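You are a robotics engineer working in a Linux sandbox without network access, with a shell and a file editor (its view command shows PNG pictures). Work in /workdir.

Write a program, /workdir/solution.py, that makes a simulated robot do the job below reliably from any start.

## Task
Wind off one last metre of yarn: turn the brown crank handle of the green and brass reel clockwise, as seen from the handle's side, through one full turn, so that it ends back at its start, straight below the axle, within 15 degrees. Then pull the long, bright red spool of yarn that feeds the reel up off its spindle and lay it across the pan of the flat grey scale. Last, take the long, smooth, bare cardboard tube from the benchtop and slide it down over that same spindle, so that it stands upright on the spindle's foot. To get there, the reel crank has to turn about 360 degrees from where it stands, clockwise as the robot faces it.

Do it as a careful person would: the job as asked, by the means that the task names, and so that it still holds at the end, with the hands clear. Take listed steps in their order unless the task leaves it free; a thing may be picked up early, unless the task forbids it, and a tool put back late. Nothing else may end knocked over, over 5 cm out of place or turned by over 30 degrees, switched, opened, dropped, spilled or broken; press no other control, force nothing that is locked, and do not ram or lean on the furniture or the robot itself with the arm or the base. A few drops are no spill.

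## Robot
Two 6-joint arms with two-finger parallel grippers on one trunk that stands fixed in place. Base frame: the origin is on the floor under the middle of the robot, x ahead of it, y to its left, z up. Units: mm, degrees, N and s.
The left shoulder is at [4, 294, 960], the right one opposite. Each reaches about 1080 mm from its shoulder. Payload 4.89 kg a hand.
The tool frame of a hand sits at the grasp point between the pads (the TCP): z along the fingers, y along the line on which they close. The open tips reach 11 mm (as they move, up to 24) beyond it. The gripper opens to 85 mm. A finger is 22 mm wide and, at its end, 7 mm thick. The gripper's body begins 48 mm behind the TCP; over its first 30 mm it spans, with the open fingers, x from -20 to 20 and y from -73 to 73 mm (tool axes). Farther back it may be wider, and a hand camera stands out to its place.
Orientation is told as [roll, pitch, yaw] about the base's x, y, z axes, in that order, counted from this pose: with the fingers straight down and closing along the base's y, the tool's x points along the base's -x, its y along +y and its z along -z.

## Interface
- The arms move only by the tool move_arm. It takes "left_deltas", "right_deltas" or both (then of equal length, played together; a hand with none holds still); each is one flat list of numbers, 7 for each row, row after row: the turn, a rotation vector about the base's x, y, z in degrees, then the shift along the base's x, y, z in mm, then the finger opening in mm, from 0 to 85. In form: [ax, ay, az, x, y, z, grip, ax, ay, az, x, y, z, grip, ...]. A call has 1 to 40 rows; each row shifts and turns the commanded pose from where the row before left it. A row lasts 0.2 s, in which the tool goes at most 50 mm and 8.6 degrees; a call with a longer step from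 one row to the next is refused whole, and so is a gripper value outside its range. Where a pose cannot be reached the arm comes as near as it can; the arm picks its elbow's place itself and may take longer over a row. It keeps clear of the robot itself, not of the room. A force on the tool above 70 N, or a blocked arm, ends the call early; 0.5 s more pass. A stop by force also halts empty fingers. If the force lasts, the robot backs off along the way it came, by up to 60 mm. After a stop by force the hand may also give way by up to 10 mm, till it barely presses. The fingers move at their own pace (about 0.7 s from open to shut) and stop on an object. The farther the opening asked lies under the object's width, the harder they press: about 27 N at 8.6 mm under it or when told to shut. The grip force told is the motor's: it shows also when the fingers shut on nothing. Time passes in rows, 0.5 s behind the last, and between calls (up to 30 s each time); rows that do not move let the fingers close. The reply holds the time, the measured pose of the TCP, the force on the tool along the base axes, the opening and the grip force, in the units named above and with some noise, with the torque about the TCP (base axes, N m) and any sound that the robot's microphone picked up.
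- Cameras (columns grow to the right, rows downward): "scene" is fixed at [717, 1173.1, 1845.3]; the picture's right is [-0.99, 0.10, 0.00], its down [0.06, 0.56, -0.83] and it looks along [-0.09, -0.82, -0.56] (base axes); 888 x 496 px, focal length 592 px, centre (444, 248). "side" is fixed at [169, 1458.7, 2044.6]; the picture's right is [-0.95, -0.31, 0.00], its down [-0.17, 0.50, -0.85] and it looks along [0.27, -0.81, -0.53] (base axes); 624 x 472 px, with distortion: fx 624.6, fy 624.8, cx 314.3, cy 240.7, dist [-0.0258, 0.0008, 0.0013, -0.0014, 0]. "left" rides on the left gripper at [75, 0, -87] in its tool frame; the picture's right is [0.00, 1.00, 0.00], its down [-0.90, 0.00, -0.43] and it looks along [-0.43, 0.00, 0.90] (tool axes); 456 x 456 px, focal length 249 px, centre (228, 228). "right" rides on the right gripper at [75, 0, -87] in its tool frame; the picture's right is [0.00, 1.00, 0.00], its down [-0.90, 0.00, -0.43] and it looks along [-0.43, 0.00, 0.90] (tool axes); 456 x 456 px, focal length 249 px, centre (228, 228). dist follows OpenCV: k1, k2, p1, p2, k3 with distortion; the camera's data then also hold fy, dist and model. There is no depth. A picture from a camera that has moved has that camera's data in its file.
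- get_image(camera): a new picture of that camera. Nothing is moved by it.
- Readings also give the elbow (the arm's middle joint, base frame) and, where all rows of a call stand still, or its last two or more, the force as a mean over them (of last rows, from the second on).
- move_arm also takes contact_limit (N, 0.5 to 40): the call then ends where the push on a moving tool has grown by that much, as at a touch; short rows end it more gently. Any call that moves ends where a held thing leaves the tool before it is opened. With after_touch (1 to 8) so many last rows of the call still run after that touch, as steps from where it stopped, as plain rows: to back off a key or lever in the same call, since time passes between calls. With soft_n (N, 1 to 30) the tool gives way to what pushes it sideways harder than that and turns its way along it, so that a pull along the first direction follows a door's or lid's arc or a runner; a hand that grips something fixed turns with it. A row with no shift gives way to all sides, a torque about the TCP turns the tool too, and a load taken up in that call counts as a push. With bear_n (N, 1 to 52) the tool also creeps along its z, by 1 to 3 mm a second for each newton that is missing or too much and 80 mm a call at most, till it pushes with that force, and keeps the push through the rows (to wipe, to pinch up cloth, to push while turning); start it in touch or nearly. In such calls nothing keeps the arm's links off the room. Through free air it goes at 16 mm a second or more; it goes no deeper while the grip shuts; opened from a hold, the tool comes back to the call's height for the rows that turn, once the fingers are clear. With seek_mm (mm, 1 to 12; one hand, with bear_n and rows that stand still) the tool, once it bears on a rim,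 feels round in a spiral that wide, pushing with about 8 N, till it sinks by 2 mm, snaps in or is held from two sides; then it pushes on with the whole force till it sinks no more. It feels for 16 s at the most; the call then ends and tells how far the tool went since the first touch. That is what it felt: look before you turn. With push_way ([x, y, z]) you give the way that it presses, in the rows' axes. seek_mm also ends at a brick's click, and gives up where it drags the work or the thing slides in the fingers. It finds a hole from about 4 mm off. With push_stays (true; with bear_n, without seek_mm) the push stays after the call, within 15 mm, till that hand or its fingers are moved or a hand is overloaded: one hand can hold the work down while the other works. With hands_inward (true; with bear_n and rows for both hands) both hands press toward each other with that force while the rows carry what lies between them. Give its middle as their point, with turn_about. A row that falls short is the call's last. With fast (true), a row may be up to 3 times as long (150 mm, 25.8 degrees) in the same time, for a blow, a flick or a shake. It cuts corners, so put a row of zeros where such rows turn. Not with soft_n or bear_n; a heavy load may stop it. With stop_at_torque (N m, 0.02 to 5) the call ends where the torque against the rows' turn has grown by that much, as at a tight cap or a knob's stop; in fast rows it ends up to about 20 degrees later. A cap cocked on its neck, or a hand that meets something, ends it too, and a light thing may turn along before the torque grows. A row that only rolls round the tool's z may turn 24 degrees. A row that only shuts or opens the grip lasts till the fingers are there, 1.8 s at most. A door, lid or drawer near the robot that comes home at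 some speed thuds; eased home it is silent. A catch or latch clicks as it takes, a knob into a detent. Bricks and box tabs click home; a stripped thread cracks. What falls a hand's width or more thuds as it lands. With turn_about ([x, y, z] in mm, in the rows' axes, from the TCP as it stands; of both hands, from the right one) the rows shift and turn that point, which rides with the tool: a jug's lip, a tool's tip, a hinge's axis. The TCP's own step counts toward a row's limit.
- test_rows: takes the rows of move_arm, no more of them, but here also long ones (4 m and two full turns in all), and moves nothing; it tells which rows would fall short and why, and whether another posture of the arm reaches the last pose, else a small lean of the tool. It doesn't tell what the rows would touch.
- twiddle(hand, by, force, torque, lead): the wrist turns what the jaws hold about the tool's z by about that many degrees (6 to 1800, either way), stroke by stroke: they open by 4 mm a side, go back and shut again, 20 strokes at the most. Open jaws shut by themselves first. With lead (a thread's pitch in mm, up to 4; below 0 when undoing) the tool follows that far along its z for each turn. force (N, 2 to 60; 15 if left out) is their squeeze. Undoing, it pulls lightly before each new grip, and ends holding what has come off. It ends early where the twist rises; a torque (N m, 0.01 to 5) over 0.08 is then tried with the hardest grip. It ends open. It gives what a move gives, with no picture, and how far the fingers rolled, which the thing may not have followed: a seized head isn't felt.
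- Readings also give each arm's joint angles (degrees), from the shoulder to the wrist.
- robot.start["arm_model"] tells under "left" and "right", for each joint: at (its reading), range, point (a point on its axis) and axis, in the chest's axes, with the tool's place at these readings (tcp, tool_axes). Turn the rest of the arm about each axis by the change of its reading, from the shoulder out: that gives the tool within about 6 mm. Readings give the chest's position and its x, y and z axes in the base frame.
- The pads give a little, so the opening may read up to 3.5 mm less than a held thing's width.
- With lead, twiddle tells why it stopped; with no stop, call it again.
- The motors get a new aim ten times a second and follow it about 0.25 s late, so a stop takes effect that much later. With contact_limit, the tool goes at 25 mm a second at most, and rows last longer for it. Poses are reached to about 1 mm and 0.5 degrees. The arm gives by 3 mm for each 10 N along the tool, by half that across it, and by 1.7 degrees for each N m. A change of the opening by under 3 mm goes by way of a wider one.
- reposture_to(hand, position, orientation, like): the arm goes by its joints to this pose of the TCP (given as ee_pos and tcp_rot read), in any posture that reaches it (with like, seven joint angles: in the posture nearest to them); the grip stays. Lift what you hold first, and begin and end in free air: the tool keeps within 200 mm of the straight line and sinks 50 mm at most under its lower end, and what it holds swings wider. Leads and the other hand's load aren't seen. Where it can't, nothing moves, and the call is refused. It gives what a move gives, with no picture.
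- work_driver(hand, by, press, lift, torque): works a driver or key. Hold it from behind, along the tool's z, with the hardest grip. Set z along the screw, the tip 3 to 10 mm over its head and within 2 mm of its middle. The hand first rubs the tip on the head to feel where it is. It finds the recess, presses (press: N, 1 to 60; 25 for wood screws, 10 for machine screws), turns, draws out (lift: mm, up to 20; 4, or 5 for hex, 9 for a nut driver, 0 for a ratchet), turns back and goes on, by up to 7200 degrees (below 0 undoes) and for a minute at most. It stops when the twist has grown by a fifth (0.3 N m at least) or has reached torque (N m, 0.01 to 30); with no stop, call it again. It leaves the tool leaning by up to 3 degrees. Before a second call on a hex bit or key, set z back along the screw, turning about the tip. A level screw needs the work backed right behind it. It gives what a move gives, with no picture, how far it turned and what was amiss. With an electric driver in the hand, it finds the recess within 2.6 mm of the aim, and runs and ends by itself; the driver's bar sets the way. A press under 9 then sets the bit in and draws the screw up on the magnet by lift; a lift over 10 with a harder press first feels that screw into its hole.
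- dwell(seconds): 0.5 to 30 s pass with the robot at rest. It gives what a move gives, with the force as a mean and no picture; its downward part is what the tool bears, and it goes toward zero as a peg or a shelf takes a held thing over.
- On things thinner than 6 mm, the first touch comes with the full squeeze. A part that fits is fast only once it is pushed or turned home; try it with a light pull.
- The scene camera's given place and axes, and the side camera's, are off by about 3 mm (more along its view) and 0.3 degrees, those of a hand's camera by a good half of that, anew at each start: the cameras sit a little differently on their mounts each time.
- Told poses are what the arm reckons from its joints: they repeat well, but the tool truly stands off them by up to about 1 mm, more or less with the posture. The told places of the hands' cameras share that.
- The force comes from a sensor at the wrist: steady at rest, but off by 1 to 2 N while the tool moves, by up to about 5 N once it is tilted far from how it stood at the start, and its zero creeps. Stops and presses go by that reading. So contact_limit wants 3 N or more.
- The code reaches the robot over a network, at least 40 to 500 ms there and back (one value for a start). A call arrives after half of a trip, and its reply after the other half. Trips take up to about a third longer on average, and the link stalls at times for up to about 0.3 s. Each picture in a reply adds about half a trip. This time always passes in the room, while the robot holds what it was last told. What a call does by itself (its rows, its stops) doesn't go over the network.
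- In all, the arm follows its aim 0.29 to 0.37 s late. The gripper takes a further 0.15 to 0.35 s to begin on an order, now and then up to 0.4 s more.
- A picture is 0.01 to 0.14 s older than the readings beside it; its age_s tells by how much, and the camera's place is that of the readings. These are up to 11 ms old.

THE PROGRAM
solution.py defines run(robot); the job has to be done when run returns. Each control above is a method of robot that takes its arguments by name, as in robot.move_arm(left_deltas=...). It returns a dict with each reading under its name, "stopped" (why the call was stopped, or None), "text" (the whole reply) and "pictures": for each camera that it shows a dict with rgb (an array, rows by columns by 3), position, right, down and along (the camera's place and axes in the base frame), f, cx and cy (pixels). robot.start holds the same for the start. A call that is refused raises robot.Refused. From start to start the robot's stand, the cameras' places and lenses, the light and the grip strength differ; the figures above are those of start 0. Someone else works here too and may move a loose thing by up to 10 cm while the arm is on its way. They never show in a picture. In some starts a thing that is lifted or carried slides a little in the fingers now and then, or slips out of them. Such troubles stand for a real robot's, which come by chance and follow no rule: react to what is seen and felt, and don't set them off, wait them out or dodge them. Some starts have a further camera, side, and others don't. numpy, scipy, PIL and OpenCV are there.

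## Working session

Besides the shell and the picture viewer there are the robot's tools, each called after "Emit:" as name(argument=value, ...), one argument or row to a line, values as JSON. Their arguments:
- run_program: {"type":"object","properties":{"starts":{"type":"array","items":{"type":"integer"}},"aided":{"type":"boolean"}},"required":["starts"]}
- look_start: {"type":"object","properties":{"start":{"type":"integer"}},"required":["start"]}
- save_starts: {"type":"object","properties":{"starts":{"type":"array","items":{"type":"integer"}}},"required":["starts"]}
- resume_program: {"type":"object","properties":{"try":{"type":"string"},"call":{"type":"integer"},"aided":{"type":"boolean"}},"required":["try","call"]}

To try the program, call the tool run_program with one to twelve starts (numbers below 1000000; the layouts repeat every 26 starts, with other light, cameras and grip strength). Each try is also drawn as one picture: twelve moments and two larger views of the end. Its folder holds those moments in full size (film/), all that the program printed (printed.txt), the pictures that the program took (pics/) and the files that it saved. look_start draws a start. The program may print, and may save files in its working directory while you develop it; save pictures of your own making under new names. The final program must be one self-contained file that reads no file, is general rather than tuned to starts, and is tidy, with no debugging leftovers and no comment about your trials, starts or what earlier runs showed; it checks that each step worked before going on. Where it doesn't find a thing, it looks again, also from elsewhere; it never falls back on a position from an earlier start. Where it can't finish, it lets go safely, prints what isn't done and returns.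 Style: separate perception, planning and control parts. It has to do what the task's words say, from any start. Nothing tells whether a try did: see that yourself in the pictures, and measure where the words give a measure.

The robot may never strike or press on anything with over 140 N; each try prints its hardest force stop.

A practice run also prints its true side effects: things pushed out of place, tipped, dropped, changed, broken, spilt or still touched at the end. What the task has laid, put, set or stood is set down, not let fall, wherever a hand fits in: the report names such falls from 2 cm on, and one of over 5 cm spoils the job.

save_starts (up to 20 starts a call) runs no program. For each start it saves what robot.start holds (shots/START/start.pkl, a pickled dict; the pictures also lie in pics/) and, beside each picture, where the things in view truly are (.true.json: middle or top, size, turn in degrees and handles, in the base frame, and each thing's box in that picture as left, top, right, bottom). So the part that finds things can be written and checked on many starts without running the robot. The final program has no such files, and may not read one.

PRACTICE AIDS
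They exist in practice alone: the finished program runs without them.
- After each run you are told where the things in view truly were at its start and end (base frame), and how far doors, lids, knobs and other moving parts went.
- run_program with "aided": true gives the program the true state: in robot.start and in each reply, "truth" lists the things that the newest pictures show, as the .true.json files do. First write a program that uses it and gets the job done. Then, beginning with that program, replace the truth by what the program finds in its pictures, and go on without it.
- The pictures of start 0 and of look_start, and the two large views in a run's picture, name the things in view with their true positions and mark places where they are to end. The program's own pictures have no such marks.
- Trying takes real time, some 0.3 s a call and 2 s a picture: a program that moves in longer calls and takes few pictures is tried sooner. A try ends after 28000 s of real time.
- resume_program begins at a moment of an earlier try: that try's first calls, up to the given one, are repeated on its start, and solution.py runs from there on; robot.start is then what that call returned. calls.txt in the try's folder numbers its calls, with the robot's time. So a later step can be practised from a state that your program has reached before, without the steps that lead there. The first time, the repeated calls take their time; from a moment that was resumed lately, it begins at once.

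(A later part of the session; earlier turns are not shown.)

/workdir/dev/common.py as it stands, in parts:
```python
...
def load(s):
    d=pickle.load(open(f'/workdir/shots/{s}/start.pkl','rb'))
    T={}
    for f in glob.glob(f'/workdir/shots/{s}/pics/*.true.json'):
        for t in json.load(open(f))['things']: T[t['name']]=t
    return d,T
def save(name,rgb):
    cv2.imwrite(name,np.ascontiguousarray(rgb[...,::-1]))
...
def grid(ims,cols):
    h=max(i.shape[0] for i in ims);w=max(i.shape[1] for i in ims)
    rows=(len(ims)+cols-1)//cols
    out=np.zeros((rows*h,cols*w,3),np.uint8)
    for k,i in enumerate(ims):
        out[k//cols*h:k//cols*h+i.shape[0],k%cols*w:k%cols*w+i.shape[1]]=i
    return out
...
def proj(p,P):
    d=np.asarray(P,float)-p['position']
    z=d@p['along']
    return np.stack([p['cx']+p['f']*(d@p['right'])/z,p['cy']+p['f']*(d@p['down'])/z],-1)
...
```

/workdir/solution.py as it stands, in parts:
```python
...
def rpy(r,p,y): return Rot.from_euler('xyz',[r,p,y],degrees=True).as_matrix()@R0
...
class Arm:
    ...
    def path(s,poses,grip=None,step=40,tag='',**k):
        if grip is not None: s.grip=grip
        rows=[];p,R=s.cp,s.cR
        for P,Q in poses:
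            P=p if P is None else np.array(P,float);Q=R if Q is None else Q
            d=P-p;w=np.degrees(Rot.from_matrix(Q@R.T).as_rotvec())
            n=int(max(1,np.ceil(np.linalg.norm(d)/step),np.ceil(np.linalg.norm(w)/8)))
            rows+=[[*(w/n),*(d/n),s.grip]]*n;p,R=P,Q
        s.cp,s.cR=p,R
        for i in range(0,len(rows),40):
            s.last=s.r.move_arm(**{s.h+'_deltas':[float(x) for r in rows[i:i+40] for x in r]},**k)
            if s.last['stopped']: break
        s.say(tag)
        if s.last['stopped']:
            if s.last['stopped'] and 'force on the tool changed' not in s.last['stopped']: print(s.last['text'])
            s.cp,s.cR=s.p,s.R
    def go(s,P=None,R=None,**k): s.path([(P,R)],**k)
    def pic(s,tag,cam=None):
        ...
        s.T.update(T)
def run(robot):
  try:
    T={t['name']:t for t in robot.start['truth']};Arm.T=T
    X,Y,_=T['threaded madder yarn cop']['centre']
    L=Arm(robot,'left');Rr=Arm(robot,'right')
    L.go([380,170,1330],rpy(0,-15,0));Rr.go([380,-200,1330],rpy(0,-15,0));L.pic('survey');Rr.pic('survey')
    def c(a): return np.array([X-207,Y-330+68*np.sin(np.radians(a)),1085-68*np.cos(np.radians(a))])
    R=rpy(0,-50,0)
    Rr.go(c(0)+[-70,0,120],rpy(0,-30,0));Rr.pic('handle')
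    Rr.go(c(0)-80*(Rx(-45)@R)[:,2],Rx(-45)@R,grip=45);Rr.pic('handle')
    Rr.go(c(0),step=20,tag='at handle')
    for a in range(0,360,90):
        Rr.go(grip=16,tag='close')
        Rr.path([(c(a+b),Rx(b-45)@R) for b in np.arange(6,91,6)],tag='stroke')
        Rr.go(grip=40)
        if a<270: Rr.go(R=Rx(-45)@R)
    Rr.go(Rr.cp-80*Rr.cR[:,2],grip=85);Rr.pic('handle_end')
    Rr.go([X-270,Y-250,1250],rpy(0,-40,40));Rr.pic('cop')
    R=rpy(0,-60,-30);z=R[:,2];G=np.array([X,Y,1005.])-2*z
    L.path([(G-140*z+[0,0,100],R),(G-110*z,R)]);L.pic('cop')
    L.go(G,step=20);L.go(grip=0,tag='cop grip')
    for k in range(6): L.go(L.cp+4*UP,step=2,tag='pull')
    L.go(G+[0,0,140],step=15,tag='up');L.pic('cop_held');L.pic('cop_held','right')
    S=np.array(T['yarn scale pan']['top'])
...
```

```bash
cd /workdir; head -48 runs/006_start0/printed.txt | cut -c1-150 | grep -v "PIC handle\|PIC survey"; for s in 1 2 3 5 6 7 8; do echo S$s; grep -E "^(pull)" runs/006_start$s/printed.txt | sed -E 's/.*F \[[^,]*,[^,]*, ([^]]*)\] gap ([0-9.]*) ([0-9.]*).*/\1 (\2 \3)/' | tr '\n' ' '; echo;  grep -E "inhand" runs/006_start$s/printed.txt | sed -E 's/ *PIC ([a-z_]*).*tilt ([0-9]*) inhand (\[[^]]*\]).*/\1 t\2 \3/' | head -4| tr '\n' ' '; echo; done; ls runs/006_start0
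```

```text
 l 1.4 [ 0.1  0.2 -0.1] F [-0.2, 0.6, -0.7] gap 85.3 0.1  []
 r 2.6 [-0.2 -0.3  0.3] F [-0.1, 0.7, 0.5] gap 85.3 0.0  []
 r 5.7 [-0.8  0.2  0.6] F [0.5, 0.5, 0.0] gap 85.3 0.0  []
 r 8.1 [-0.5 -0.1  0.4] F [1.2, 0.5, 0.7] gap 45.4 0.1  []
at handle r 9.9 [-0.7 -0.1  0.1] F [0.5, 0.6, 0.8] gap 45.4 0.0  []
close r 13.2 [-0.7 -0.1 -0.1] F [-1.5, 1.4, -3.6] gap 22.0 15.7  []
stroke r 17.9 [-0.6 -0.1  0.7] F [-0.2, 0.7, 1.1] gap 22.0 16.4  []
 r 19.3 [-0.5  0.  -0.6] F [0.2, -0.7, -1.3] gap 39.6 0.0  []
 r 23.5 [-0.8 -0.6  0. ] F [0.3, 0.1, -0.1] gap 39.6 0.0  []
close r 25.8 [-0.3  0.4  0.5] F [1.2, 3.3, -0.3] gap 22.0 16.5  []
stroke r 29.6 [-0.4 -0.1  0.7] F [1.3, 0.0, -0.4] gap 22.0 16.1  []
 r 31.0 [-0.4 -0.1  0.7] F [0.4, -0.5, -0.8] gap 39.6 0.1  []
 r 34.2 [-0.8  0.1  0.4] F [0.1, -0.3, 0.1] gap 39.6 0.0  []
close r 36.8 [-0.9 -0.1  0. ] F [-3.5, 0.3, -0.1] gap 22.0 16.1  []
stroke r 40.6 [-0.7 -0.4  2.2] F [0.0, -0.6, 2.1] gap 22.0 16.2  []
 r 43.0 [-0.5 -0.3  0.1] F [-0.4, -0.8, -0.6] gap 39.6 0.2  []
 r 46.2 [-1.   0.1  0.3] F [0.8, 0.7, -0.1] gap 40.0 0.1  []
close r 48.3 [-1.  -0.2  0.4] F [0.2, 0.1, 0.3] gap 22.0 15.9  []
stroke r 52.1 [-1.3 -0.6  0. ] F [-1.1, -2.0, -0.4] gap 22.0 16.6  []
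 r 53.7 [-1.   0.3  0. ] F [-0.4, -0.7, -1.0] gap 39.6 0.1  []
 r 55.6 [-0.6  0.8  0.2] F [0.2, -0.5, -1.0] gap 85.3 0.0  []
 r 58.2 [-0.4 -1.   0.6] F [-0.1, 0.2, -0.8] gap 85.3 0.0  []
   PIC cop  |  cop [ 850.  -40. 1018.] yaw -90.0 tilt 0 | tube [650. -90. 864.] yaw 90.0 tilt 90
 l 62.1 [-0.3 -0.4  0.2] F [-2.1, 3.1, -1.0] gap 85.3 0.0  []
   PIC cop  |  cop [ 850.  -40. 1018.] yaw -90.0 tilt 0 | tube [650. -90. 864.] yaw 90.0 tilt 90 | cale [790. 350. 859.] yaw -86.0 tilt 0
 l 64.3 [-0.6  0.4 -0.4] F [-2.7, 4.0, -2.2] gap 85.3 0.1  []
cop grip l 66.8 [-0.6  0.2  0.5] F [0.2, 4.0, 0.8] gap 41.0 26.2  []
pull l 68.0 [-0.6  0.2 -3.5] F [-3.5, 5.8, -8.8] gap 40.3 26.3  []
pull l 69.2 [-0.2  0.  -7.3] F [-3.3, 4.0, -19.7] gap 40.7 26.1  []
pull l 70.5 [  0.3   0.  -10.7] F [-6.6, 3.1, -26.2] gap 40.7 25.8  []
pull l 71.7 [  0.4  -0.4 -13.1] F [-2.6, 4.1, -35.7] gap 40.3 26.0  []
pull l 72.9 [  0.5  -0.3 -13.6] F [-8.0, 5.6, -35.7] gap 40.7 26.0  []
pull l 74.1 [  0.4   0.  -13.5] F [-5.2, 5.1, -40.8] gap 40.3 24.8  []
up l 77.2 [-0.3  0.7 -0.2] F [-1.3, 3.8, -3.4] gap 33.5 22.9  []
   PIC cop_held  |  cop [ 852.  -40. 1156.] yaw -90.0 tilt 0 inhand [-11.   1.  -2.] | tube [650. -90. 864.] yaw 90.0 tilt 90
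   PIC cop_held  |  cop [ 852.  -40. 1156.] yaw -90.0 tilt 0 inhand [-11.   1.  -2.] | tube [650. -90. 864.] yaw 90.0 tilt 90
carry l 80.7 [  8.3 -42.4  12.7] F [0.7, -1.9, -0.8] gap 33.5 23.5  []
   PIC scale_held  |  cop [ 806.  172. 1077.] yaw -115.0 tilt 75 inhand [-11.   0.  -2.] | tube [650. -90. 864.] yaw 90.0 tilt 90 | cale [790. 350. 85
 l 82.7 [  7.7 -42.4  12.6] F [0.2, -1.4, -0.2] gap 33.5 22.6  []
   PIC scale_hover  |  cop [826. 302. 945.] yaw -114.0 tilt 75 inhand [-12.   0.  -0.] | tube [650. -90. 864.] yaw 90.0 tilt 90 | cale [790. 350. 859.
 l 83.9 [  8.  -42.3  13.1] F [1.3, -1.0, 0.3] gap 33.5 23.0  []
set l 85.7 [  8.1 -42.4  33.7] F [0.7, -1.0, -1.0] gap 33.5 22.5 stopped in row 6 (left hand): the force on the tool changed by as much as was asked; 
 l 87.3 [ 0.1 -0.1  0.4] F [0.8, -0.5, 0.5] gap 58.3 0.3  []
S1
-9.0 (40.8 38.2) -16.5 (40.8 38.3) -30.1 (40.5 38.3) -38.7 (40.5 37.5) -44.3 (40.5 37.9) -51.0 (40.5 37.7) 
cop_held t1 [-9. -0. -2.] cop_held t1 [-9. -0. -2.] scale_held t89 [-9. -0. -2.] scale_hover t90 [-9.  0. -1.] 
S2
-6.5 (40.9 28.9) -13.7 (40.9 28.5) -26.9 (40.3 28.1) -29.7 (40.9 28.6) -30.6 (40.9 28.5) -32.4 (40.3 28.5) 
cop_held t1 [-10.   1.  -2.] cop_held t1 [-10.   1.  -2.] scale_held t89 [-9.  1. -1.] scale_hover t89 [-9.  1. -2.] 
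S3
-5.8 (40.8 23.8) -17.6 (40.8 24.1) -24.9 (40.8 24.0) -29.7 (40.8 23.8) -30.4 (40.3 23.2) -31.7 (40.0 22.7) 
cop_held t0 [-10.  -0.  -2.] cop_held t0 [-9. -0. -2.] scale_held t90 [-10.  -0.  -2.] scale_hover t90 [-10.  -0.  -1.] 
S5
-4.2 (40.7 29.1) -9.4 (40.5 29.4) -16.4 (40.7 29.3) -22.7 (40.5 29.4) -28.5 (40.5 29.1) -32.5 (40.5 28.5) 
cop_held t1 [-10.   1.  -2.] cop_held t1 [-10.   1.  -2.] scale_held t74 [-8.  1. -1.] scale_hover t74 [-9.  1. -1.] 
S6
-5.3 (40.5 35.0) -15.6 (40.5 35.7) -23.0 (40.5 35.2) -33.0 (40.5 35.4) -36.4 (40.7 35.2) -46.4 (40.5 34.6) 
cop_held t1 [-9.  0. -1.] cop_held t1 [-9.  0. -2.] scale_held t89 [-9.  1. -2.] scale_hover t89 [-9. -0. -1.] 
S7
-9.8 (40.3 37.2) -22.3 (40.3 36.9) -31.9 (40.8 36.9) -41.8 (40.8 37.1) -45.7 (40.8 36.0) -50.5 (40.3 36.8) 
cop_held t1 [-9. -0. -2.] cop_held t1 [-9. -0. -2.] scale_held t89 [-10.  -1.  -2.] scale_hover t89 [-10.  -1.  -2.] 
S8
-5.9 (40.9 30.3) -17.0 (40.3 30.5) -27.5 (40.3 30.5) -33.3 (40.3 30.5) -41.2 (40.9 29.5) -37.7 (40.3 29.6) 
cop_held t0 [-9. -1. -3.] cop_held t0 [-9. -1. -3.] scale_held t90 [-9.  0. -3.] scale_hover t90 [-9.  0. -3.] 
calls.txt
film
film.png
log.pkl
pics
printed.txt
solution.py
```

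```bash
cd /workdir; cp solution.py dev/collect1.py; python3 - <<'E'
s=open('dev/collect1.py').read()
s=s[:s.index('def run(robot)')]
s+='''
def run(robot):
    T={t['name']:t for t in robot.start['truth']};Arm.T=T
    X,Y,_=T['threaded madder yarn cop']['centre']
    L=Arm(robot,'left')
    for rows in ([0,0,0,50,0,0,85],[0,0,0,50,0,0,85,0,0,0,700,0,0,85],[0,0,0,0,-330,0,85]):
        r=robot.test_rows(left_deltas=rows);print({k:v for k,v in r.items() if not k.startswith(('left','right','chest','truth'))})
    R=rpy(0,-60,-30);z=R[:,2];G=np.array([X,Y,1005.])-4*z
    L.path([(G-140*z+[0,0,100],R),(G-110*z,R)])
    L.go(G,step=20)
    for g in(54,50,47,44): L.go(grip=g,tag=f'grip {g}')
    for k in range(3): L.go(L.cp+4*UP,step=2,tag='pull')
    L.go(G+[0,0,140],step=15,tag='up');L.pic('cop_held')
    for g in(41,38,35,30): L.go(grip=g,tag=f'grip {g}')
    L.pic('cop_held')
'''
open('solution.py','w').write(s)
E
cd dev; python3 -c "
from common import *
ims=[]
for s in (0,1,2,3,5,6,7,8):
    L=pickle.load(open(f'../runs/006_start{s}/log.pkl','rb'))
    ims.append(L[s%2]['pic']['rgb'][::-1,::-1])
save('a.png',grid(ims,4))
print([(i,l['tag'],l['cam']) for i,l in enumerate(L)])
"
```

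```text
[(0, 'survey', 'left'), (1, 'survey', 'right'), (2, 'handle', 'right'), (3, 'handle', 'right'), (4, 'handle_end', 'right'), (5, 'cop', 'right'), (6, 'cop', 'left'), (7, 'cop_held', 'left'), (8, 'cop_held', 'right'), (9, 'scale_held', 'left'), (10, 'scale_hover', 'left'), (11, 'laid', 'left'), (12, 'tube', 'left'), (13, 'tube', 'right'), (14, 'tube_hover', 'left'), (15, 'tube_at', 'left'), (16, 'tube_held', 'left'), (17, 'tube_over', 'left'), (18, 'tube_over', 'right'), (19, 'tube_in', 'right'), (20, 'tube_on', 'left'), (21, 'tube_on', 'right')]
```

Emit:
run_program(
  starts=[3],
  aided=true,
)

```text
start 3: the program ran to its end; ended at 28 s after 19 calls; force stops 0; side effects: stock cop madder is still touched; picture: runs/007_start3/film.png
truly, at the start (base frame, mm): reel crank middle [777.0, -320.0, 1079.0], turned to 0.0 degrees (shut 0.0, open 360.0); threaded madder yarn cop middle [800.0, 10.0, 1018.0], turned -90.0 degrees; yarn scale pan top [758.0, 401.0, 868.0], turned -86.0 degrees; empty paper tube middle [600.0, -40.0, 864.0], turned 90.0 degrees; wrap reel middle [800.0, -205.0, 1045.0], turned -90.0 degrees
truly, at the end (base frame, mm): reel crank middle [777.0, -320.0, 1079.0], turned to 0.0 degrees (shut 0.0, open 360.0); threaded madder yarn cop middle [801.0, 9.0, 1018.0], turned -89.0 degrees; yarn scale pan top [758.0, 401.0, 868.0], turned -86.0 degrees; empty paper tube middle [600.0, -40.0, 864.0], turned 90.0 degrees; wrap reel middle [800.0, -205.0, 1045.0], turned -90.0 degrees; stapler arm middle [861.0, 200.0, 891.0], turned to -0.0 degrees (shut 0.0, open 9.0); stapler middle [860.0, 200.0, 866.0], turned 10.0 degrees; lint roller drum middle [758.0, 251.0, 876.0], turned to -0.0 degrees (shut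 0.0, open 360.0); lint roller middle [702.0, 251.0, 876.0], turned 0.0 degrees; wad of wool waste middle [510.0, 85.0, 857.0], turned -90.0 degrees; shade board middle [1130.0, -70.0, 853.0], turned -82.0 degrees; yarn scale tare button middle [658.0, 339.0, 869.0], slid to -0.0 (shut 0.0, open 2.0); heather yarn ball middle [1037.0, 293.0, 895.0], turned 70.0 degrees; wad of wool waste middle [450.0, 65.0, 857.0], turned -40.0 degrees; ecru yarn ball middle [1123.0, 246.0, 895.0], turned -10.0 degrees; yarn scale middle [740.0, 400.0, 859.0], turned -86.0 degrees
truly, parts that move: reel crank turns from 0 (shut) to 360 (open) degrees: 0 at the start, 0 to 0 on the way, 0 at the end; stapler arm turns from 0 (shut) to 9 (open) degrees: -0 at the start, -0 to -0 on the way, -0 at the end; lint roller drum turns from 0 (shut) to 360 (open) degrees: -0 at the start, -0 to -0 on the way, -0 at the end; yarn scale tare button slides from 0 (shut) to 2 (open) mm: -0 at the start, -0 to -0 on the way, -0 at the end
_rot: [-0.4, -59.7, -29.7]
left_ft_force: [-0.2, -2.4, -0.6]
left_ft_torque: [0.11, -0.07, 0.18]
left_finger_gap: 46.8
left_grasp_force: 1.1
left_joint angles: [16.4, 38.4, 0.0, 90.8, 188.1, 78.2, -6.8]
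left_elbow: [311.1, 338.9, 1292.9]
right_ee_pos: [342.3, -182.4, 1366.2]
right_tcp_rot: [0.0, 0.1, 0.1]
right_ft_force: [0.7, 0.2, 0.4]
right_ft_torque: [-0.02, 0.09, -0.01]
right_finger_gap: 85.3
right_grasp_force: 0.0
right_joint angles: [18.8, -9.9, 0.0, 64.1, 54.0, 90.0, 18.7]
right_elbow: [-12.1, -437.0, 1379.0]
left joints allow a turn about the tool's z of: [160.0, -180.0]
chest position: [0.1, 0.0, 960.1]
chest axes: [[1.0, 0.0, 0.0], [0.0, 1.0, 0.0], [0.0, 0.0, 1.0]]
stopped in row 2 (left hand): the held thing left the tool; the commanded pose is now the measured one
pull l 17.0 [0.3 0.  0.3] F [-0.3, -2.3, -0.8] gap 46.3 0.1  []
pull l 19.3 [-0.3  0.2  0.1] F [0.6, -2.6, -0.6] gap 46.8 8.2  []
up l 20.7 [ -0.5   1.  -85. ] F [0.5, -2.2, 9.0] gap 46.3 6.6 stopped in row 5 (left hand): the held thing left the tool; the commanded pose is now the  []
clock: 20.7
left_ee_pos: [796.5, 12.7, 1062.0]
left_tcp_rot: [-0.3, -60.0, -29.7]
left_ft_force: [0.5, -2.2, 9.0]
left_ft_torque: [0.16, -0.09, 0.21]
left_finger_gap: 46.3
left_grasp_force: 6.6
left_joint angles: [16.3, 34.2, 0.0, 89.0, 182.4, 78.2, -6.8]
left_elbow: [286.9, 345.8, 1311.8]
right_ee_pos: [342.2, -182.3, 1366.3]
right_tcp_rot: [0.0, 0.1, 0.1]
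right_ft_force: [0.4, 0.4, 0.5]
right_ft_torque: [-0.06, 0.03, 0.01]
right_finger_gap: 85.3
right_grasp_force: 0.0
right_joint angles: [18.8, -9.9, 0.0, 64.1, 54.0, 90.0, 18.7]
right_elbow: [-12.1, -437.0, 1379.0]
left joints allow a turn about the tool's z of: [160.0, -180.0]
chest position: [-0.0, 0.1, 960.1]
chest axes: [[1.0, 0.0001, 0.0001], [-0.0001, 1.0, -0.0001], [-0.0001, 0.0001, 1.0]]
stopped in row 5 (left hand): the held thing left the tool; the commanded pose is now the measured one
   PIC cop_held  |  cop [ 801.   10. 1018.] yaw -89.0 tilt 0 | tube [600. -40. 864.] yaw 90.0 tilt 90 | cale [740. 400. 859.] yaw -86.0 tilt 0
grip 41 l 23.1 [ 0.1 -0.2 -2.8] F [-3.3, -1.1, 4.1] gap 40.8 21.1  []
grip 38 l 25.1 [ 0.2 -0.4 -5.4] F [0.0, -2.2, -0.2] gap 41.1 9.5  []
grip 35 l 26.0 [ 0.1 -0.4 -5.3] F [-0.1, -2.6, -0.3] gap 41.1 17.9  []
grip 30 l 27.6 [ 0.  -0.3 -5.3] F [-0.6, -1.9, 0.1] gap 40.8 24.0  []
   PIC cop_held  |  cop [ 801.    9. 1018.] yaw -89.0 tilt 0 | tube [600. -40. 864.] yaw 90.0 tilt 90 | cale [740. 400. 859.] yaw -86.0 tilt 0
```

View /workdir/dev/a.png

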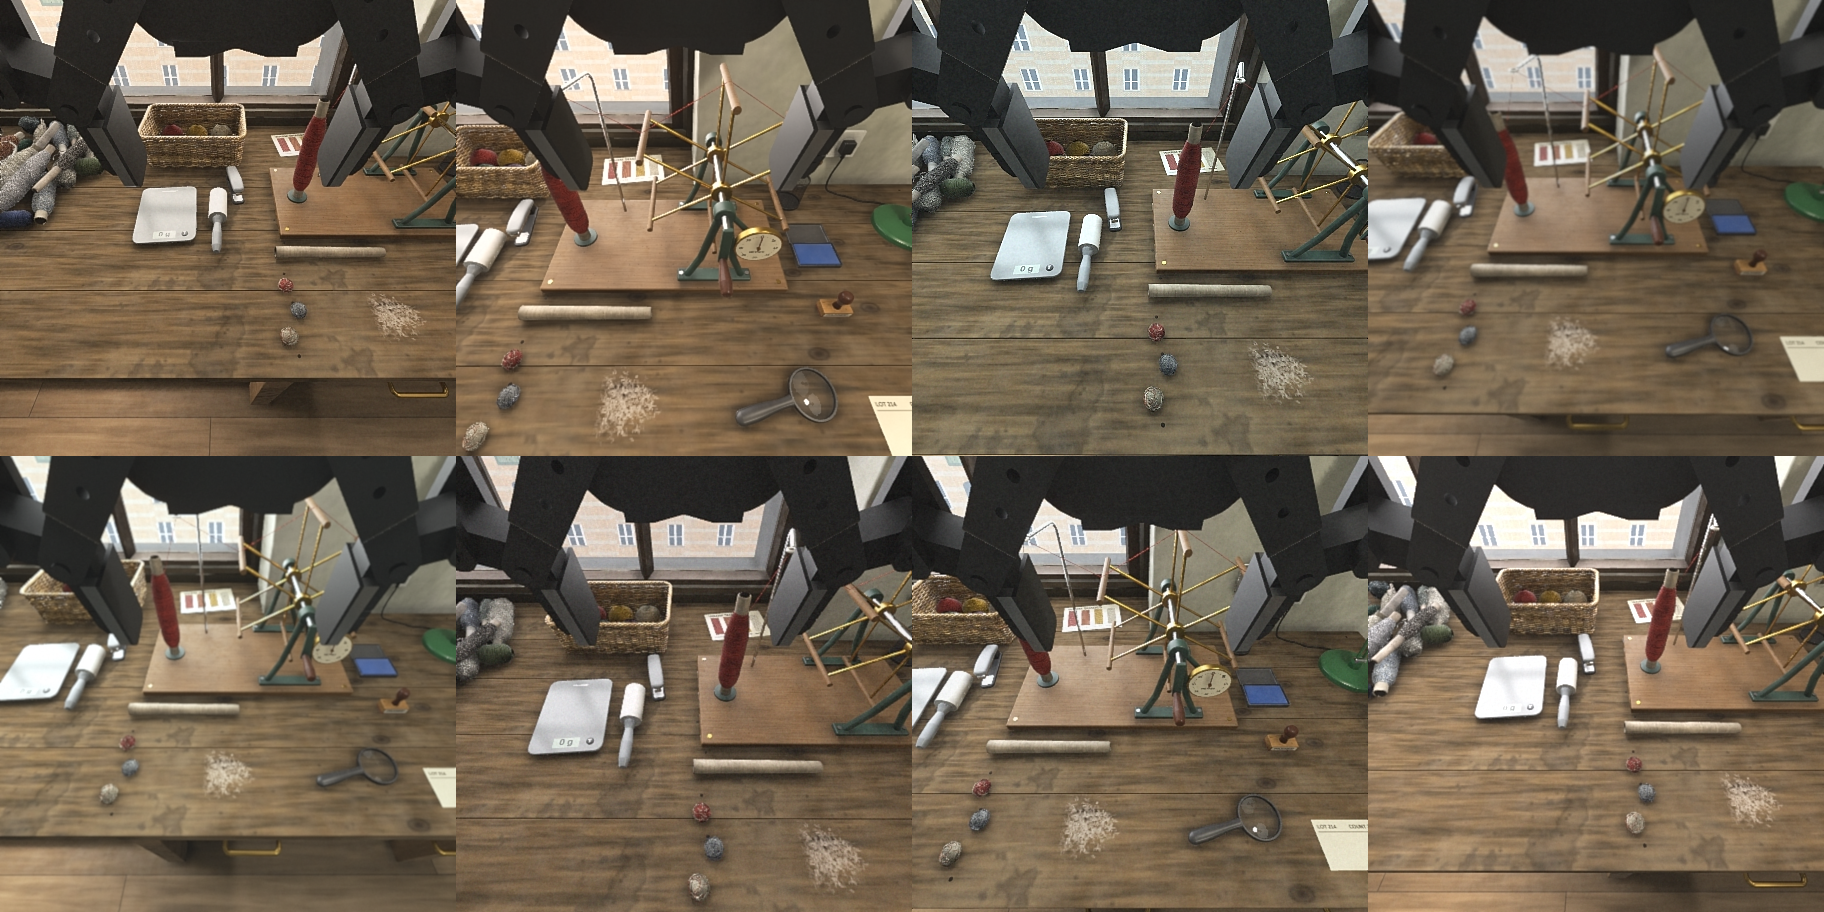

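```bash
cd /workdir; grep -vE "^(left|right|chest|clock)" runs/007_start3/printed.txt | cut -c1-600 | head -14;  python3 - <<'E'
s=open('solution.py').read()
s=s.replace("if s.last['stopped'] and 'force on the tool changed' not in s.last['stopped']: print(s.last['text'])","pass")
s=s[:s.index('def run(robot)')]
s+='''
def run(robot):
    T={t['name']:t for t in robot.start['truth']};Arm.T=T
    X,Y,_=T['threaded madder yarn cop']['centre']
    L=Arm(robot,'left')
    R=rpy(0,-60,-30);z=R[:,2];G=np.array([X,Y,1005.])-4*z
    L.path([(G-140*z+[0,0,100],R),(G-110*z,R)])
    for h,g in ((0,41),(0,38),(0,35),(35,30),(35,0)):
        L.go(G+h*UP,step=20)
        L.go(grip=g,tag=f'== h {h} grip {g}')
        for k in range(2): L.go(L.cp+12*UP,step=3,tag='pull')
        L.go(L.cp+20*UP,step=10,tag='up');L.pic('cop_held')
        L.go(G+h*UP,step=5,contact_limit=15);L.go(grip=75)
'''
open('solution.py','w').write(s)
E
```

```text
{'stopped': None, 'text': 'every row is in reach', 'every row is in reach': '', 'pictures': {}}
{'stopped': None, 'text': 'left hand would fall short: row 2 (row 2: joint 3 at its end (1 is at the shoulder); short by 482.0 mm and 0.0 degrees; no clear posture reaches the last pose from here)', 'pictures': {}}
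{'stopped': None, 'text': 'left hand would fall short: row 1 (row 1: the arm would meet the other arm; short by 60.0 mm and 0.0 degrees; no clear posture reaches the last pose from here; it does with the tool turned by [-30.0, 0.0, 0.0] degrees about the base axes)', 'pictures': {}}
 l 3.8 [-0.4 -0.1 -0.6] F [0.0, -2.3, -0.4] gap 85.3 0.0  []
 l 5.8 [-0.7  0.6 -0.6] F [-0.2, -2.3, -0.2] gap 85.3 0.0  []
grip 54 l 7.1 [-0.6  0.8 -0.9] F [0.1, -2.2, -0.4] gap 54.3 0.1  []
grip 50 l 9.1 [-0.6  0.9 -0.8] F [0.1, -1.9, -0.2] gap 50.7 2.4  []
grip 47 l 10.9 [ 0.   0.4 -1.1] F [-0.5, -2.3, 0.0] gap 47.6 1.9 stopped in row 1 (left hand): the held thing left the tool; the commanded pose is now the  []
stopped in row 1 (left hand): the held thing left the tool; the commanded pose is now the measured one
grip 44 l 13.2 [-0.2  0.3 -0.9] F [-0.3, -2.3, -0.3] gap 46.0 4.3 stopped in row 1 (left hand): the held thing left the tool; the commanded pose is now the  []
stopped in row 1 (left hand): the held thing left the tool; the commanded pose is now the measured one
pull l 15.2 [ 0.1 -0.2 -0.2] F [-0.2, -2.4, -0.6] gap 46.8 1.1 stopped in row 2 (left hand): the held thing left the tool; the commanded pose is now the  []
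stopped in row 2 (left hand): the held thing left the tool; the commanded pose is now the measured one
pull l 17.0 [0.3 0.  0.3] F [-0.3, -2.3, -0.8] gap 46.3 0.1  []
```

Emit:
run_program(
  starts=[3],
  aided=true,
)

```text
start 3: the program ran to its end; ended at 64 s after 41 calls; force stops 0; side effects: none; picture: runs/008_start3/film.png
truly, at the start (base frame, mm): reel crank middle [777.0, -320.0, 1079.0], turned to 0.0 degrees (shut 0.0, open 360.0); threaded madder yarn cop middle [800.0, 10.0, 1018.0], turned -90.0 degrees; yarn scale pan top [758.0, 401.0, 868.0], turned -86.0 degrees; empty paper tube middle [600.0, -40.0, 864.0], turned 90.0 degrees; wrap reel middle [800.0, -205.0, 1045.0], turned -90.0 degrees
truly, at the end (base frame, mm): reel crank middle [777.0, -320.0, 1079.0], turned to 0.0 degrees (shut 0.0, open 360.0); threaded madder yarn cop middle [800.0, 10.0, 1018.0], turned -86.0 degrees; yarn scale pan top [758.0, 401.0, 868.0], turned -86.0 degrees; empty paper tube middle [600.0, -40.0, 864.0], turned 90.0 degrees; wrap reel middle [800.0, -205.0, 1045.0], turned -90.0 degrees; stapler arm middle [861.0, 200.0, 891.0], turned to -0.0 degrees (shut 0.0, open 9.0); stapler middle [860.0, 200.0, 866.0], turned 10.0 degrees; lint roller drum middle [758.0, 251.0, 876.0], turned to -0.0 degrees (shut 0.0, open 360.0); lint roller middle [702.0, 251.0, 876.0], turned 0.0 degrees; wad of wool waste middle [510.0, 85.0, 857.0], turned -90.0 degrees; shade board middle [1130.0, -70.0, 853.0], turned -82.0 degrees; heather yarn ball middle [1037.0, 293.0, 895.0], turned 70.0 degrees; yarn scale tare button middle [658.0, 339.0, 869.0], slid to -0.0 (shut 0.0, open 2.0); wad of wool waste middle [450.0, 65.0, 857.0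], turned -40.0 degrees; ecru yarn ball middle [1123.0, 246.0, 895.0], turned -10.0 degrees; yarn scale middle [740.0, 400.0, 859.0], turned -86.0 degrees
truly, parts that move: reel crank turns from 0 (shut) to 360 (open) degrees: 0 at the start, 0 to 0 on the way, 0 at the end; stapler arm turns from 0 (shut) to 9 (open) degrees: -0 at the start, -0 to -0 on the way, -0 at the end; lint roller drum turns from 0 (shut) to 360 (open) degrees: -0 at the start, -0 to -0 on the way, -0 at the end; yarn scale tare button slides from 0 (shut) to 2 (open) mm: -0 at the start, -0 to -0 on the way, -0 at the end
 -0.4, -11.0] gap 41.1 8.8  []
pull l 23.3 [ 1.1 -0.2 -4.9] F [-0.8, -2.4, -4.8] gap 40.8 9.1  []
up l 24.4 [ 1.1 -0.4 -5.1] F [-0.2, -2.6, -6.3] gap 40.3 8.2  []
   PIC cop_held  |  cop [ 803.    8. 1054.] yaw -90.0 tilt 1 | tube [600. -40. 864.] yaw 90.0 tilt 90 | cale [740. 400. 859.] yaw -86.0 tilt 0
 l 27.1 [ 0.5 -0.   2.8] F [0.0, -2.2, 11.8] gap 41.6 8.4  []
 l 29.1 [0.3 0.2 2.8] F [0.1, -2.4, -0.1] gap 74.9 0.0  []
 l 30.1 [0.3 0.2 2.8] F [-0.2, -2.3, -0.4] gap 74.9 0.0  []
== h 0 grip 35 l 32.1 [0.2 0.2 3.5] F [-3.2, -1.3, 2.5] gap 40.8 18.5  []
pull l 33.7 [ 1.  -0.2 -8.4] F [-3.3, -0.8, -9.2] gap 40.8 18.4  []
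pull l 35.9 [ 2.1 -0.7 -6.5] F [0.1, -2.3, -15.6] gap 40.3 14.7  []
up l 37.0 [ 2.2 -0.8 -7.4] F [1.6, -2.3, -15.4] gap 40.0 13.1  []
   PIC cop_held  |  cop [ 801.    9. 1051.] yaw -89.0 tilt 0 | tube [600. -40. 864.] yaw 90.0 tilt 90 | cale [740. 400. 859.] yaw -86.0 tilt 0
 l 38.8 [ 1.6 -0.4 31.2] F [-1.1, -2.3, -14.6] gap 40.3 13.6 stopped in row 5 (left hand): the force on the tool changed by as much as was asked; the c []
 l 41.1 [ 0.3 -0.3  1.7] F [0.2, -2.4, -0.3] gap 75.1 0.1  []
 l 42.1 [-1.4 -0.4  5.8] F [0.2, -2.3, -0.5] gap 75.1 0.1  []
== h 35 grip 30 l 43.6 [-1.   0.9  7. ] F [2.0, 0.7, 2.8] gap 40.8 24.4  []
pull l 45.2 [-0.7  0.8 -4.7] F [-1.3, 1.7, -20.2] gap 40.8 24.4  []
pull l 46.7 [  0.    0.4 -13.5] F [-4.5, 2.7, -34.3] gap 40.8 24.6  []
up l 47.9 [ 0.2  0.3 -3.3] F [4.6, 0.6, -23.1] gap 40.0 22.9  []
   PIC cop_held  |  cop [ 803.    8. 1051.] yaw -88.0 tilt 1 | tube [600. -40. 864.] yaw 90.0 tilt 90
 l 49.9 [-0.5  0.8 41.4] F [-0.7, -0.9, -5.0] gap 39.5 21.4 stopped in row 6 (left hand): the force on the tool changed by as much as was asked; the c []
 l 52.1 [0.1 0.  0. ] F [-0.1, -2.3, -0.5] gap 74.9 0.0  []
 l 53.4 [-0.4 -1.3 -0.4] F [0.6, -2.2, 0.1] gap 74.9 0.1  []
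== h 35 grip 0 l 55.8 [0.  0.4 0.4] F [1.6, 0.4, 2.2] gap 40.8 23.5  []
pull l 57.4 [  0.4   0.2 -11.1] F [-1.0, 1.5, -20.0] gap 40.8 23.9  []
pull l 58.9 [  1.   -0.  -15.8] F [-2.2, 1.7, -29.3] gap 40.8 22.8  []
up l 60.1 [  1.7  -0.3 -12.3] F [-0.4, 1.6, -23.1] gap 39.5 21.8  []
   PIC cop_held  |  cop [ 803.    8. 1049.] yaw -87.0 tilt 1 inhand [18. -1. 17.] | tube [600. -40. 864.] yaw 90.0 tilt 90 | cale [740. 400. 859.] yaw -86.0 tilt 0
 l 62.1 [ 0.2  0.2 33.8] F [1.2, 0.7, -2.8] gap 40.0 21.3 stopped in row 6 (left hand): the force on the tool changed by as much as was asked; the c []
 l 64.3 [0.1 0.  0.1] F [0.2, -2.1, -0.1] gap 74.9 0.0  []
```

```bash
cd /workdir; cut -c1-110 runs/008_start3/printed.txt | head -22
```

```text
 l 3.5 [-0.1  0.3 -0.3] F [0.2, -2.4, 0.0] gap 85.3 0.0  []
 l 5.5 [-0.5  0.1 -0.7] F [-0.5, -2.4, -0.3] gap 85.3 0.0  []
== h 0 grip 41 l 7.0 [-0.6  0.7 -0.2] F [-0.2, -1.1, 0.7] gap 41.6 6.4  []
pull l 8.3 [-0.7  0.8 -4.2] F [0.4, -2.4, 4.9] gap 44.5 8.0 stopped in row 4 (left hand): the held thing left 
pull l 9.9 [ 0.9 -0.4 -3.6] F [-0.2, -2.4, -1.9] gap 42.4 4.6  []
up l 11.0 [ 1.1 -0.6 -3.4] F [0.0, -2.4, -2.1] gap 42.4 4.0  []
   PIC cop_held  |  cop [ 801.    9. 1046.] yaw -90.0 tilt 0 | tube [600. -40. 864.] yaw 90.0 tilt 90 | cale [
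 l 14.2 [ 0.4  0.1 -0.2] F [-0.8, -2.3, 6.1] gap 43.2 4.3  []
 l 16.2 [ 0.3  0.1 -0.2] F [0.1, -2.1, 0.2] gap 75.1 0.1  []
 l 17.1 [ 0.3  0.2 -0.2] F [0.0, -2.5, 0.2] gap 75.1 0.0  []
== h 0 grip 38 l 19.5 [-0.1  0.6  0.5] F [-2.7, -0.8, 1.7] gap 41.1 9.2  []
pull l 21.0 [  0.2   0.5 -10.4] F [-4.4, -0.4, -11.0] gap 41.1 8.8  []
pull l 23.3 [ 1.1 -0.2 -4.9] F [-0.8, -2.4, -4.8] gap 40.8 9.1  []
up l 24.4 [ 1.1 -0.4 -5.1] F [-0.2, -2.6, -6.3] gap 40.3 8.2  []
   PIC cop_held  |  cop [ 803.    8. 1054.] yaw -90.0 tilt 1 | tube [600. -40. 864.] yaw 90.0 tilt 90 | cale [
 l 27.1 [ 0.5 -0.   2.8] F [0.0, -2.2, 11.8] gap 41.6 8.4  []
 l 29.1 [0.3 0.2 2.8] F [0.1, -2.4, -0.1] gap 74.9 0.0  []
 l 30.1 [0.3 0.2 2.8] F [-0.2, -2.3, -0.4] gap 74.9 0.0  []
== h 0 grip 35 l 32.1 [0.2 0.2 3.5] F [-3.2, -1.3, 2.5] gap 40.8 18.5  []
pull l 33.7 [ 1.  -0.2 -8.4] F [-3.3, -0.8, -9.2] gap 40.8 18.4  []
pull l 35.9 [ 2.1 -0.7 -6.5] F [0.1, -2.3, -15.6] gap 40.3 14.7  []
up l 37.0 [ 2.2 -0.8 -7.4] F [1.6, -2.3, -15.4] gap 40.0 13.1  []
```

```bash
cd /workdir/dev; cat > stats.py <<'E'
from common import *
np.set_printoptions(precision=2,suppress=True,linewidth=200)
def feat(rgb):
    l=np.log(cv2.GaussianBlur(rgb.astype(np.float32),(0,0),.7)+6)
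    return np.dstack([l[...,0]-l[...,1],l[...,2]-l[...,1],l[...,1]])
def samp(F,p,P):
    q=proj(p,P)-.5;q=q.round().astype(int);ok=(q>=0).all(1)&(q<456).all(1)
    return np.median(F[q[ok,1],q[ok,0]],0) if ok.any() else np.full(3,np.nan)
res={}
for s in (0,1,2,3,5,6,7,8):
    L=pickle.load(open(f'../runs/006_start{s}/log.pkl','rb'))
    X,Y,_=L[0]['truth']['threaded madder yarn cop']['centre']
    wood={}
    for l in L[:2]:
        F=feat(l['pic']['rgb']);wood[l['cam']]=np.median(F[40:200,:].reshape(-1,3),0)
    print(s,wood)
    t=np.linspace(-1,1,30)[:,None]
    items={'cop':([0,1,5,6],[X,Y,980]+t*[0,0,50]),'handle':([1,2,3,4],[X-205,Y-330,1017]+t*[15,0,0]),'tube':([0,1,12,13,14],[X-200,Y-50,864]+t*[0,100,0]),
      'scale':([0,9,10],[X-42,Y+391,868]+t*[0,70,0]),'display':([0,11],[X-142,Y+380,868]+t*[0,25,0]+[8,0,0]),'board':([0,1,13,20],[X-80,Y-50,872]+t*[0,50,0]),'foot':([0,1,6,18,20],[X-22,Y,878]+t*[0,6,0]),'spindle':([8,13,18],[X,Y,940]+t*[0,0,30]),'tube_on':([20,21],[X,Y,980]+t*[0,0,80])}
    for n,(ks,P) in items.items():
        for k in ks:
            l=L[k];F=feat(l['pic']['rgb']);w=wood[l['cam']].copy()
            res.setdefault((n,k),[]).append(samp(F,l['pic'],P)-w)
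for k,v in res.items():
    v=np.array(v);print(k,'min',np.nanmin(v,0),'med',np.nanmedian(v,0),'max',np.nanmax(v,0))
E
python3 stats.py 2>&1 | grep -v Warn; python3 -c "
from common import *
L=pickle.load(open(f'../runs/006_start7/log.pkl','rb'))
save('a.png',grid([L[k]['pic']['rgb'][::-1,::-1] for k in (2,3,4,5,8,9,10,12,13,14,18,21)],4))"
```

```text
0 {'left': array([ 0.21, -0.3 ,  4.65], dtype=float32), 'right': array([ 0.2 , -0.27,  4.63], dtype=float32)}
1 {'left': array([ 0.15, -0.26,  4.7 ], dtype=float32), 'right': array([ 0.21, -0.29,  4.66], dtype=float32)}
2 {'left': array([ 0.11, -0.24,  4.68], dtype=float32), 'right': array([ 0.18, -0.25,  4.61], dtype=float32)}
3 {'left': array([ 0.15, -0.23,  4.6 ], dtype=float32), 'right': array([ 0.16, -0.26,  4.61], dtype=float32)}
5 {'left': array([ 0.19, -0.27,  4.75], dtype=float32), 'right': array([ 0.15, -0.26,  4.74], dtype=float32)}
6 {'left': array([ 0.18, -0.25,  4.63], dtype=float32), 'right': array([ 0.18, -0.25,  4.71], dtype=float32)}
7 {'left': array([ 0.15, -0.23,  4.81], dtype=float32), 'right': array([ 0.16, -0.26,  4.65], dtype=float32)}
8 {'left': array([ 0.18, -0.25,  4.81], dtype=float32), 'right': array([ 0.17, -0.26,  4.66], dtype=float32)}
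('cop', 0) min [ 0.49  0.14 -1.01] med [ 0.52  0.16 -0.97] max [ 0.53  0.16 -0.95]
('cop', 1) min [-0.05  0.12 -0.88] med [ 0.57  0.14 -0.82] max [ 0.6   0.16 -0.4 ]
('cop', 5) min [ 0.54  0.13 -1.02] med [ 0.55  0.14 -0.92] max [ 0.57  0.16 -0.81]
('cop', 6) min [ 0.43  0.17 -1.26] med [ 0.45  0.18 -1.09] max [ 0.48  0.19 -0.93]
('handle', 1) min [ 0.03  0.09 -0.29] med [ 0.08  0.15 -0.14] max [0.14 0.17 0.04]
('handle', 2) min [ 0.02  0.06 -0.46] med [ 0.09  0.14 -0.22] max [0.17 0.2  0.13]
('handle', 3) min [-0.1   0.09 -0.85] med [ 0.13  0.11 -0.56] max [0.14 0.25 0.5 ]
('handle', 4) min [ 0.01  0.07 -1.06] med [ 0.04  0.16 -0.93] max [ 0.12  0.2  -0.74]
('tube', 0) min [-0.09  0.07  0.06] med [-0.08  0.1   0.32] max [-0.06  0.11  0.44]
('tube', 1) min [-0.1   0.07  0.18] med [-0.07  0.09  0.35] max [-0.06  0.12  0.55]
('tube', 12) min [-0.1   0.08  0.03] med [-0.08  0.11  0.38] max [-0.06  0.12  0.45]
('tube', 13) min [-0.1   0.08  0.18] med [-0.07  0.1   0.32] max [-0.07  0.13  0.57]
('tube', 14) min [-0.1   0.1   0.23] med [-0.09  0.12  0.43] max [-0.08  0.13  0.57]
('scale', 0) min [-0.19  0.24  0.66] med [-0.18  0.26  0.73] max [-0.18  0.26  0.79]
('scale', 9) min [-0.19  0.25  0.49] med [-0.19  0.25  0.51] max [-0.19  0.26  0.57]
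('scale', 10) min [-0.18  0.21 -0.71] med [-0.12  0.22 -0.57] max [-0.07  0.25  0.45]
('display', 0) min [-0.2   0.22  0.74] med [-0.19  0.25  0.77] max [-0.18  0.26  0.85]
('display', 11) min [-0.25  0.16  0.28] med [-0.23  0.18  0.44] max [-0.2   0.23  0.68]
('board', 0) min [ 0.04 -0.02  0.07] med [ 0.05 -0.01  0.11] max [ 0.05 -0.    0.12]
('board', 1) min [0.   0.03 0.24] med [0.02 0.05 0.31] max [0.03 0.06 0.32]
('board', 13) min [0.   0.04 0.18] med [0.01 0.06 0.32] max [0.01 0.07 0.4 ]
('board', 20) min [ 0.07 -0.07 -0.16] med [ 0.08 -0.06 -0.05] max [ 0.09 -0.05  0.04]
('foot', 0) min [-0.28  0.12 -0.47] med [-0.27  0.17 -0.33] max [-0.15  0.19 -0.25]
('foot', 1) min [-0.25  0.17 -0.2 ] med [-0.23  0.2  -0.05] max [-0.19  0.23  0.07]
('foot', 6) min [-0.33  0.16 -0.7 ] med [-0.31  0.17 -0.59] max [-0.28  0.18 -0.26]
('foot', 18) min [-0.25  0.2  -0.04] med [-0.24  0.22  0.18] max [-0.22  0.24  0.31]
('foot', 20) min [-0.33  0.16 -0.71] med [-0.32  0.17 -0.47] max [-0.29  0.17 -0.26]
('spindle', 8) min [ 0.1  -0.14 -0.58] med [ 0.11 -0.11 -0.54] max [ 0.12 -0.1  -0.45]
('spindle', 13) min [ 0.1  -0.15 -0.65] med [ 0.11 -0.12 -0.5 ] max [ 0.12 -0.11 -0.42]
('spindle', 18) min [ 0.1  -0.14 -0.62] med [ 0.11 -0.12 -0.52] max [ 0.12 -0.1  -0.44]
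('tube_on', 20) min [-0.07  0.06 -0.41] med [-0.05  0.07 -0.35] max [-0.05  0.08 -0.21]
('tube_on', 21) min [-0.04  0.04 -0.29] med [-0.04  0.04 -0.11] max [-0.03  0.07 -0.02]
```

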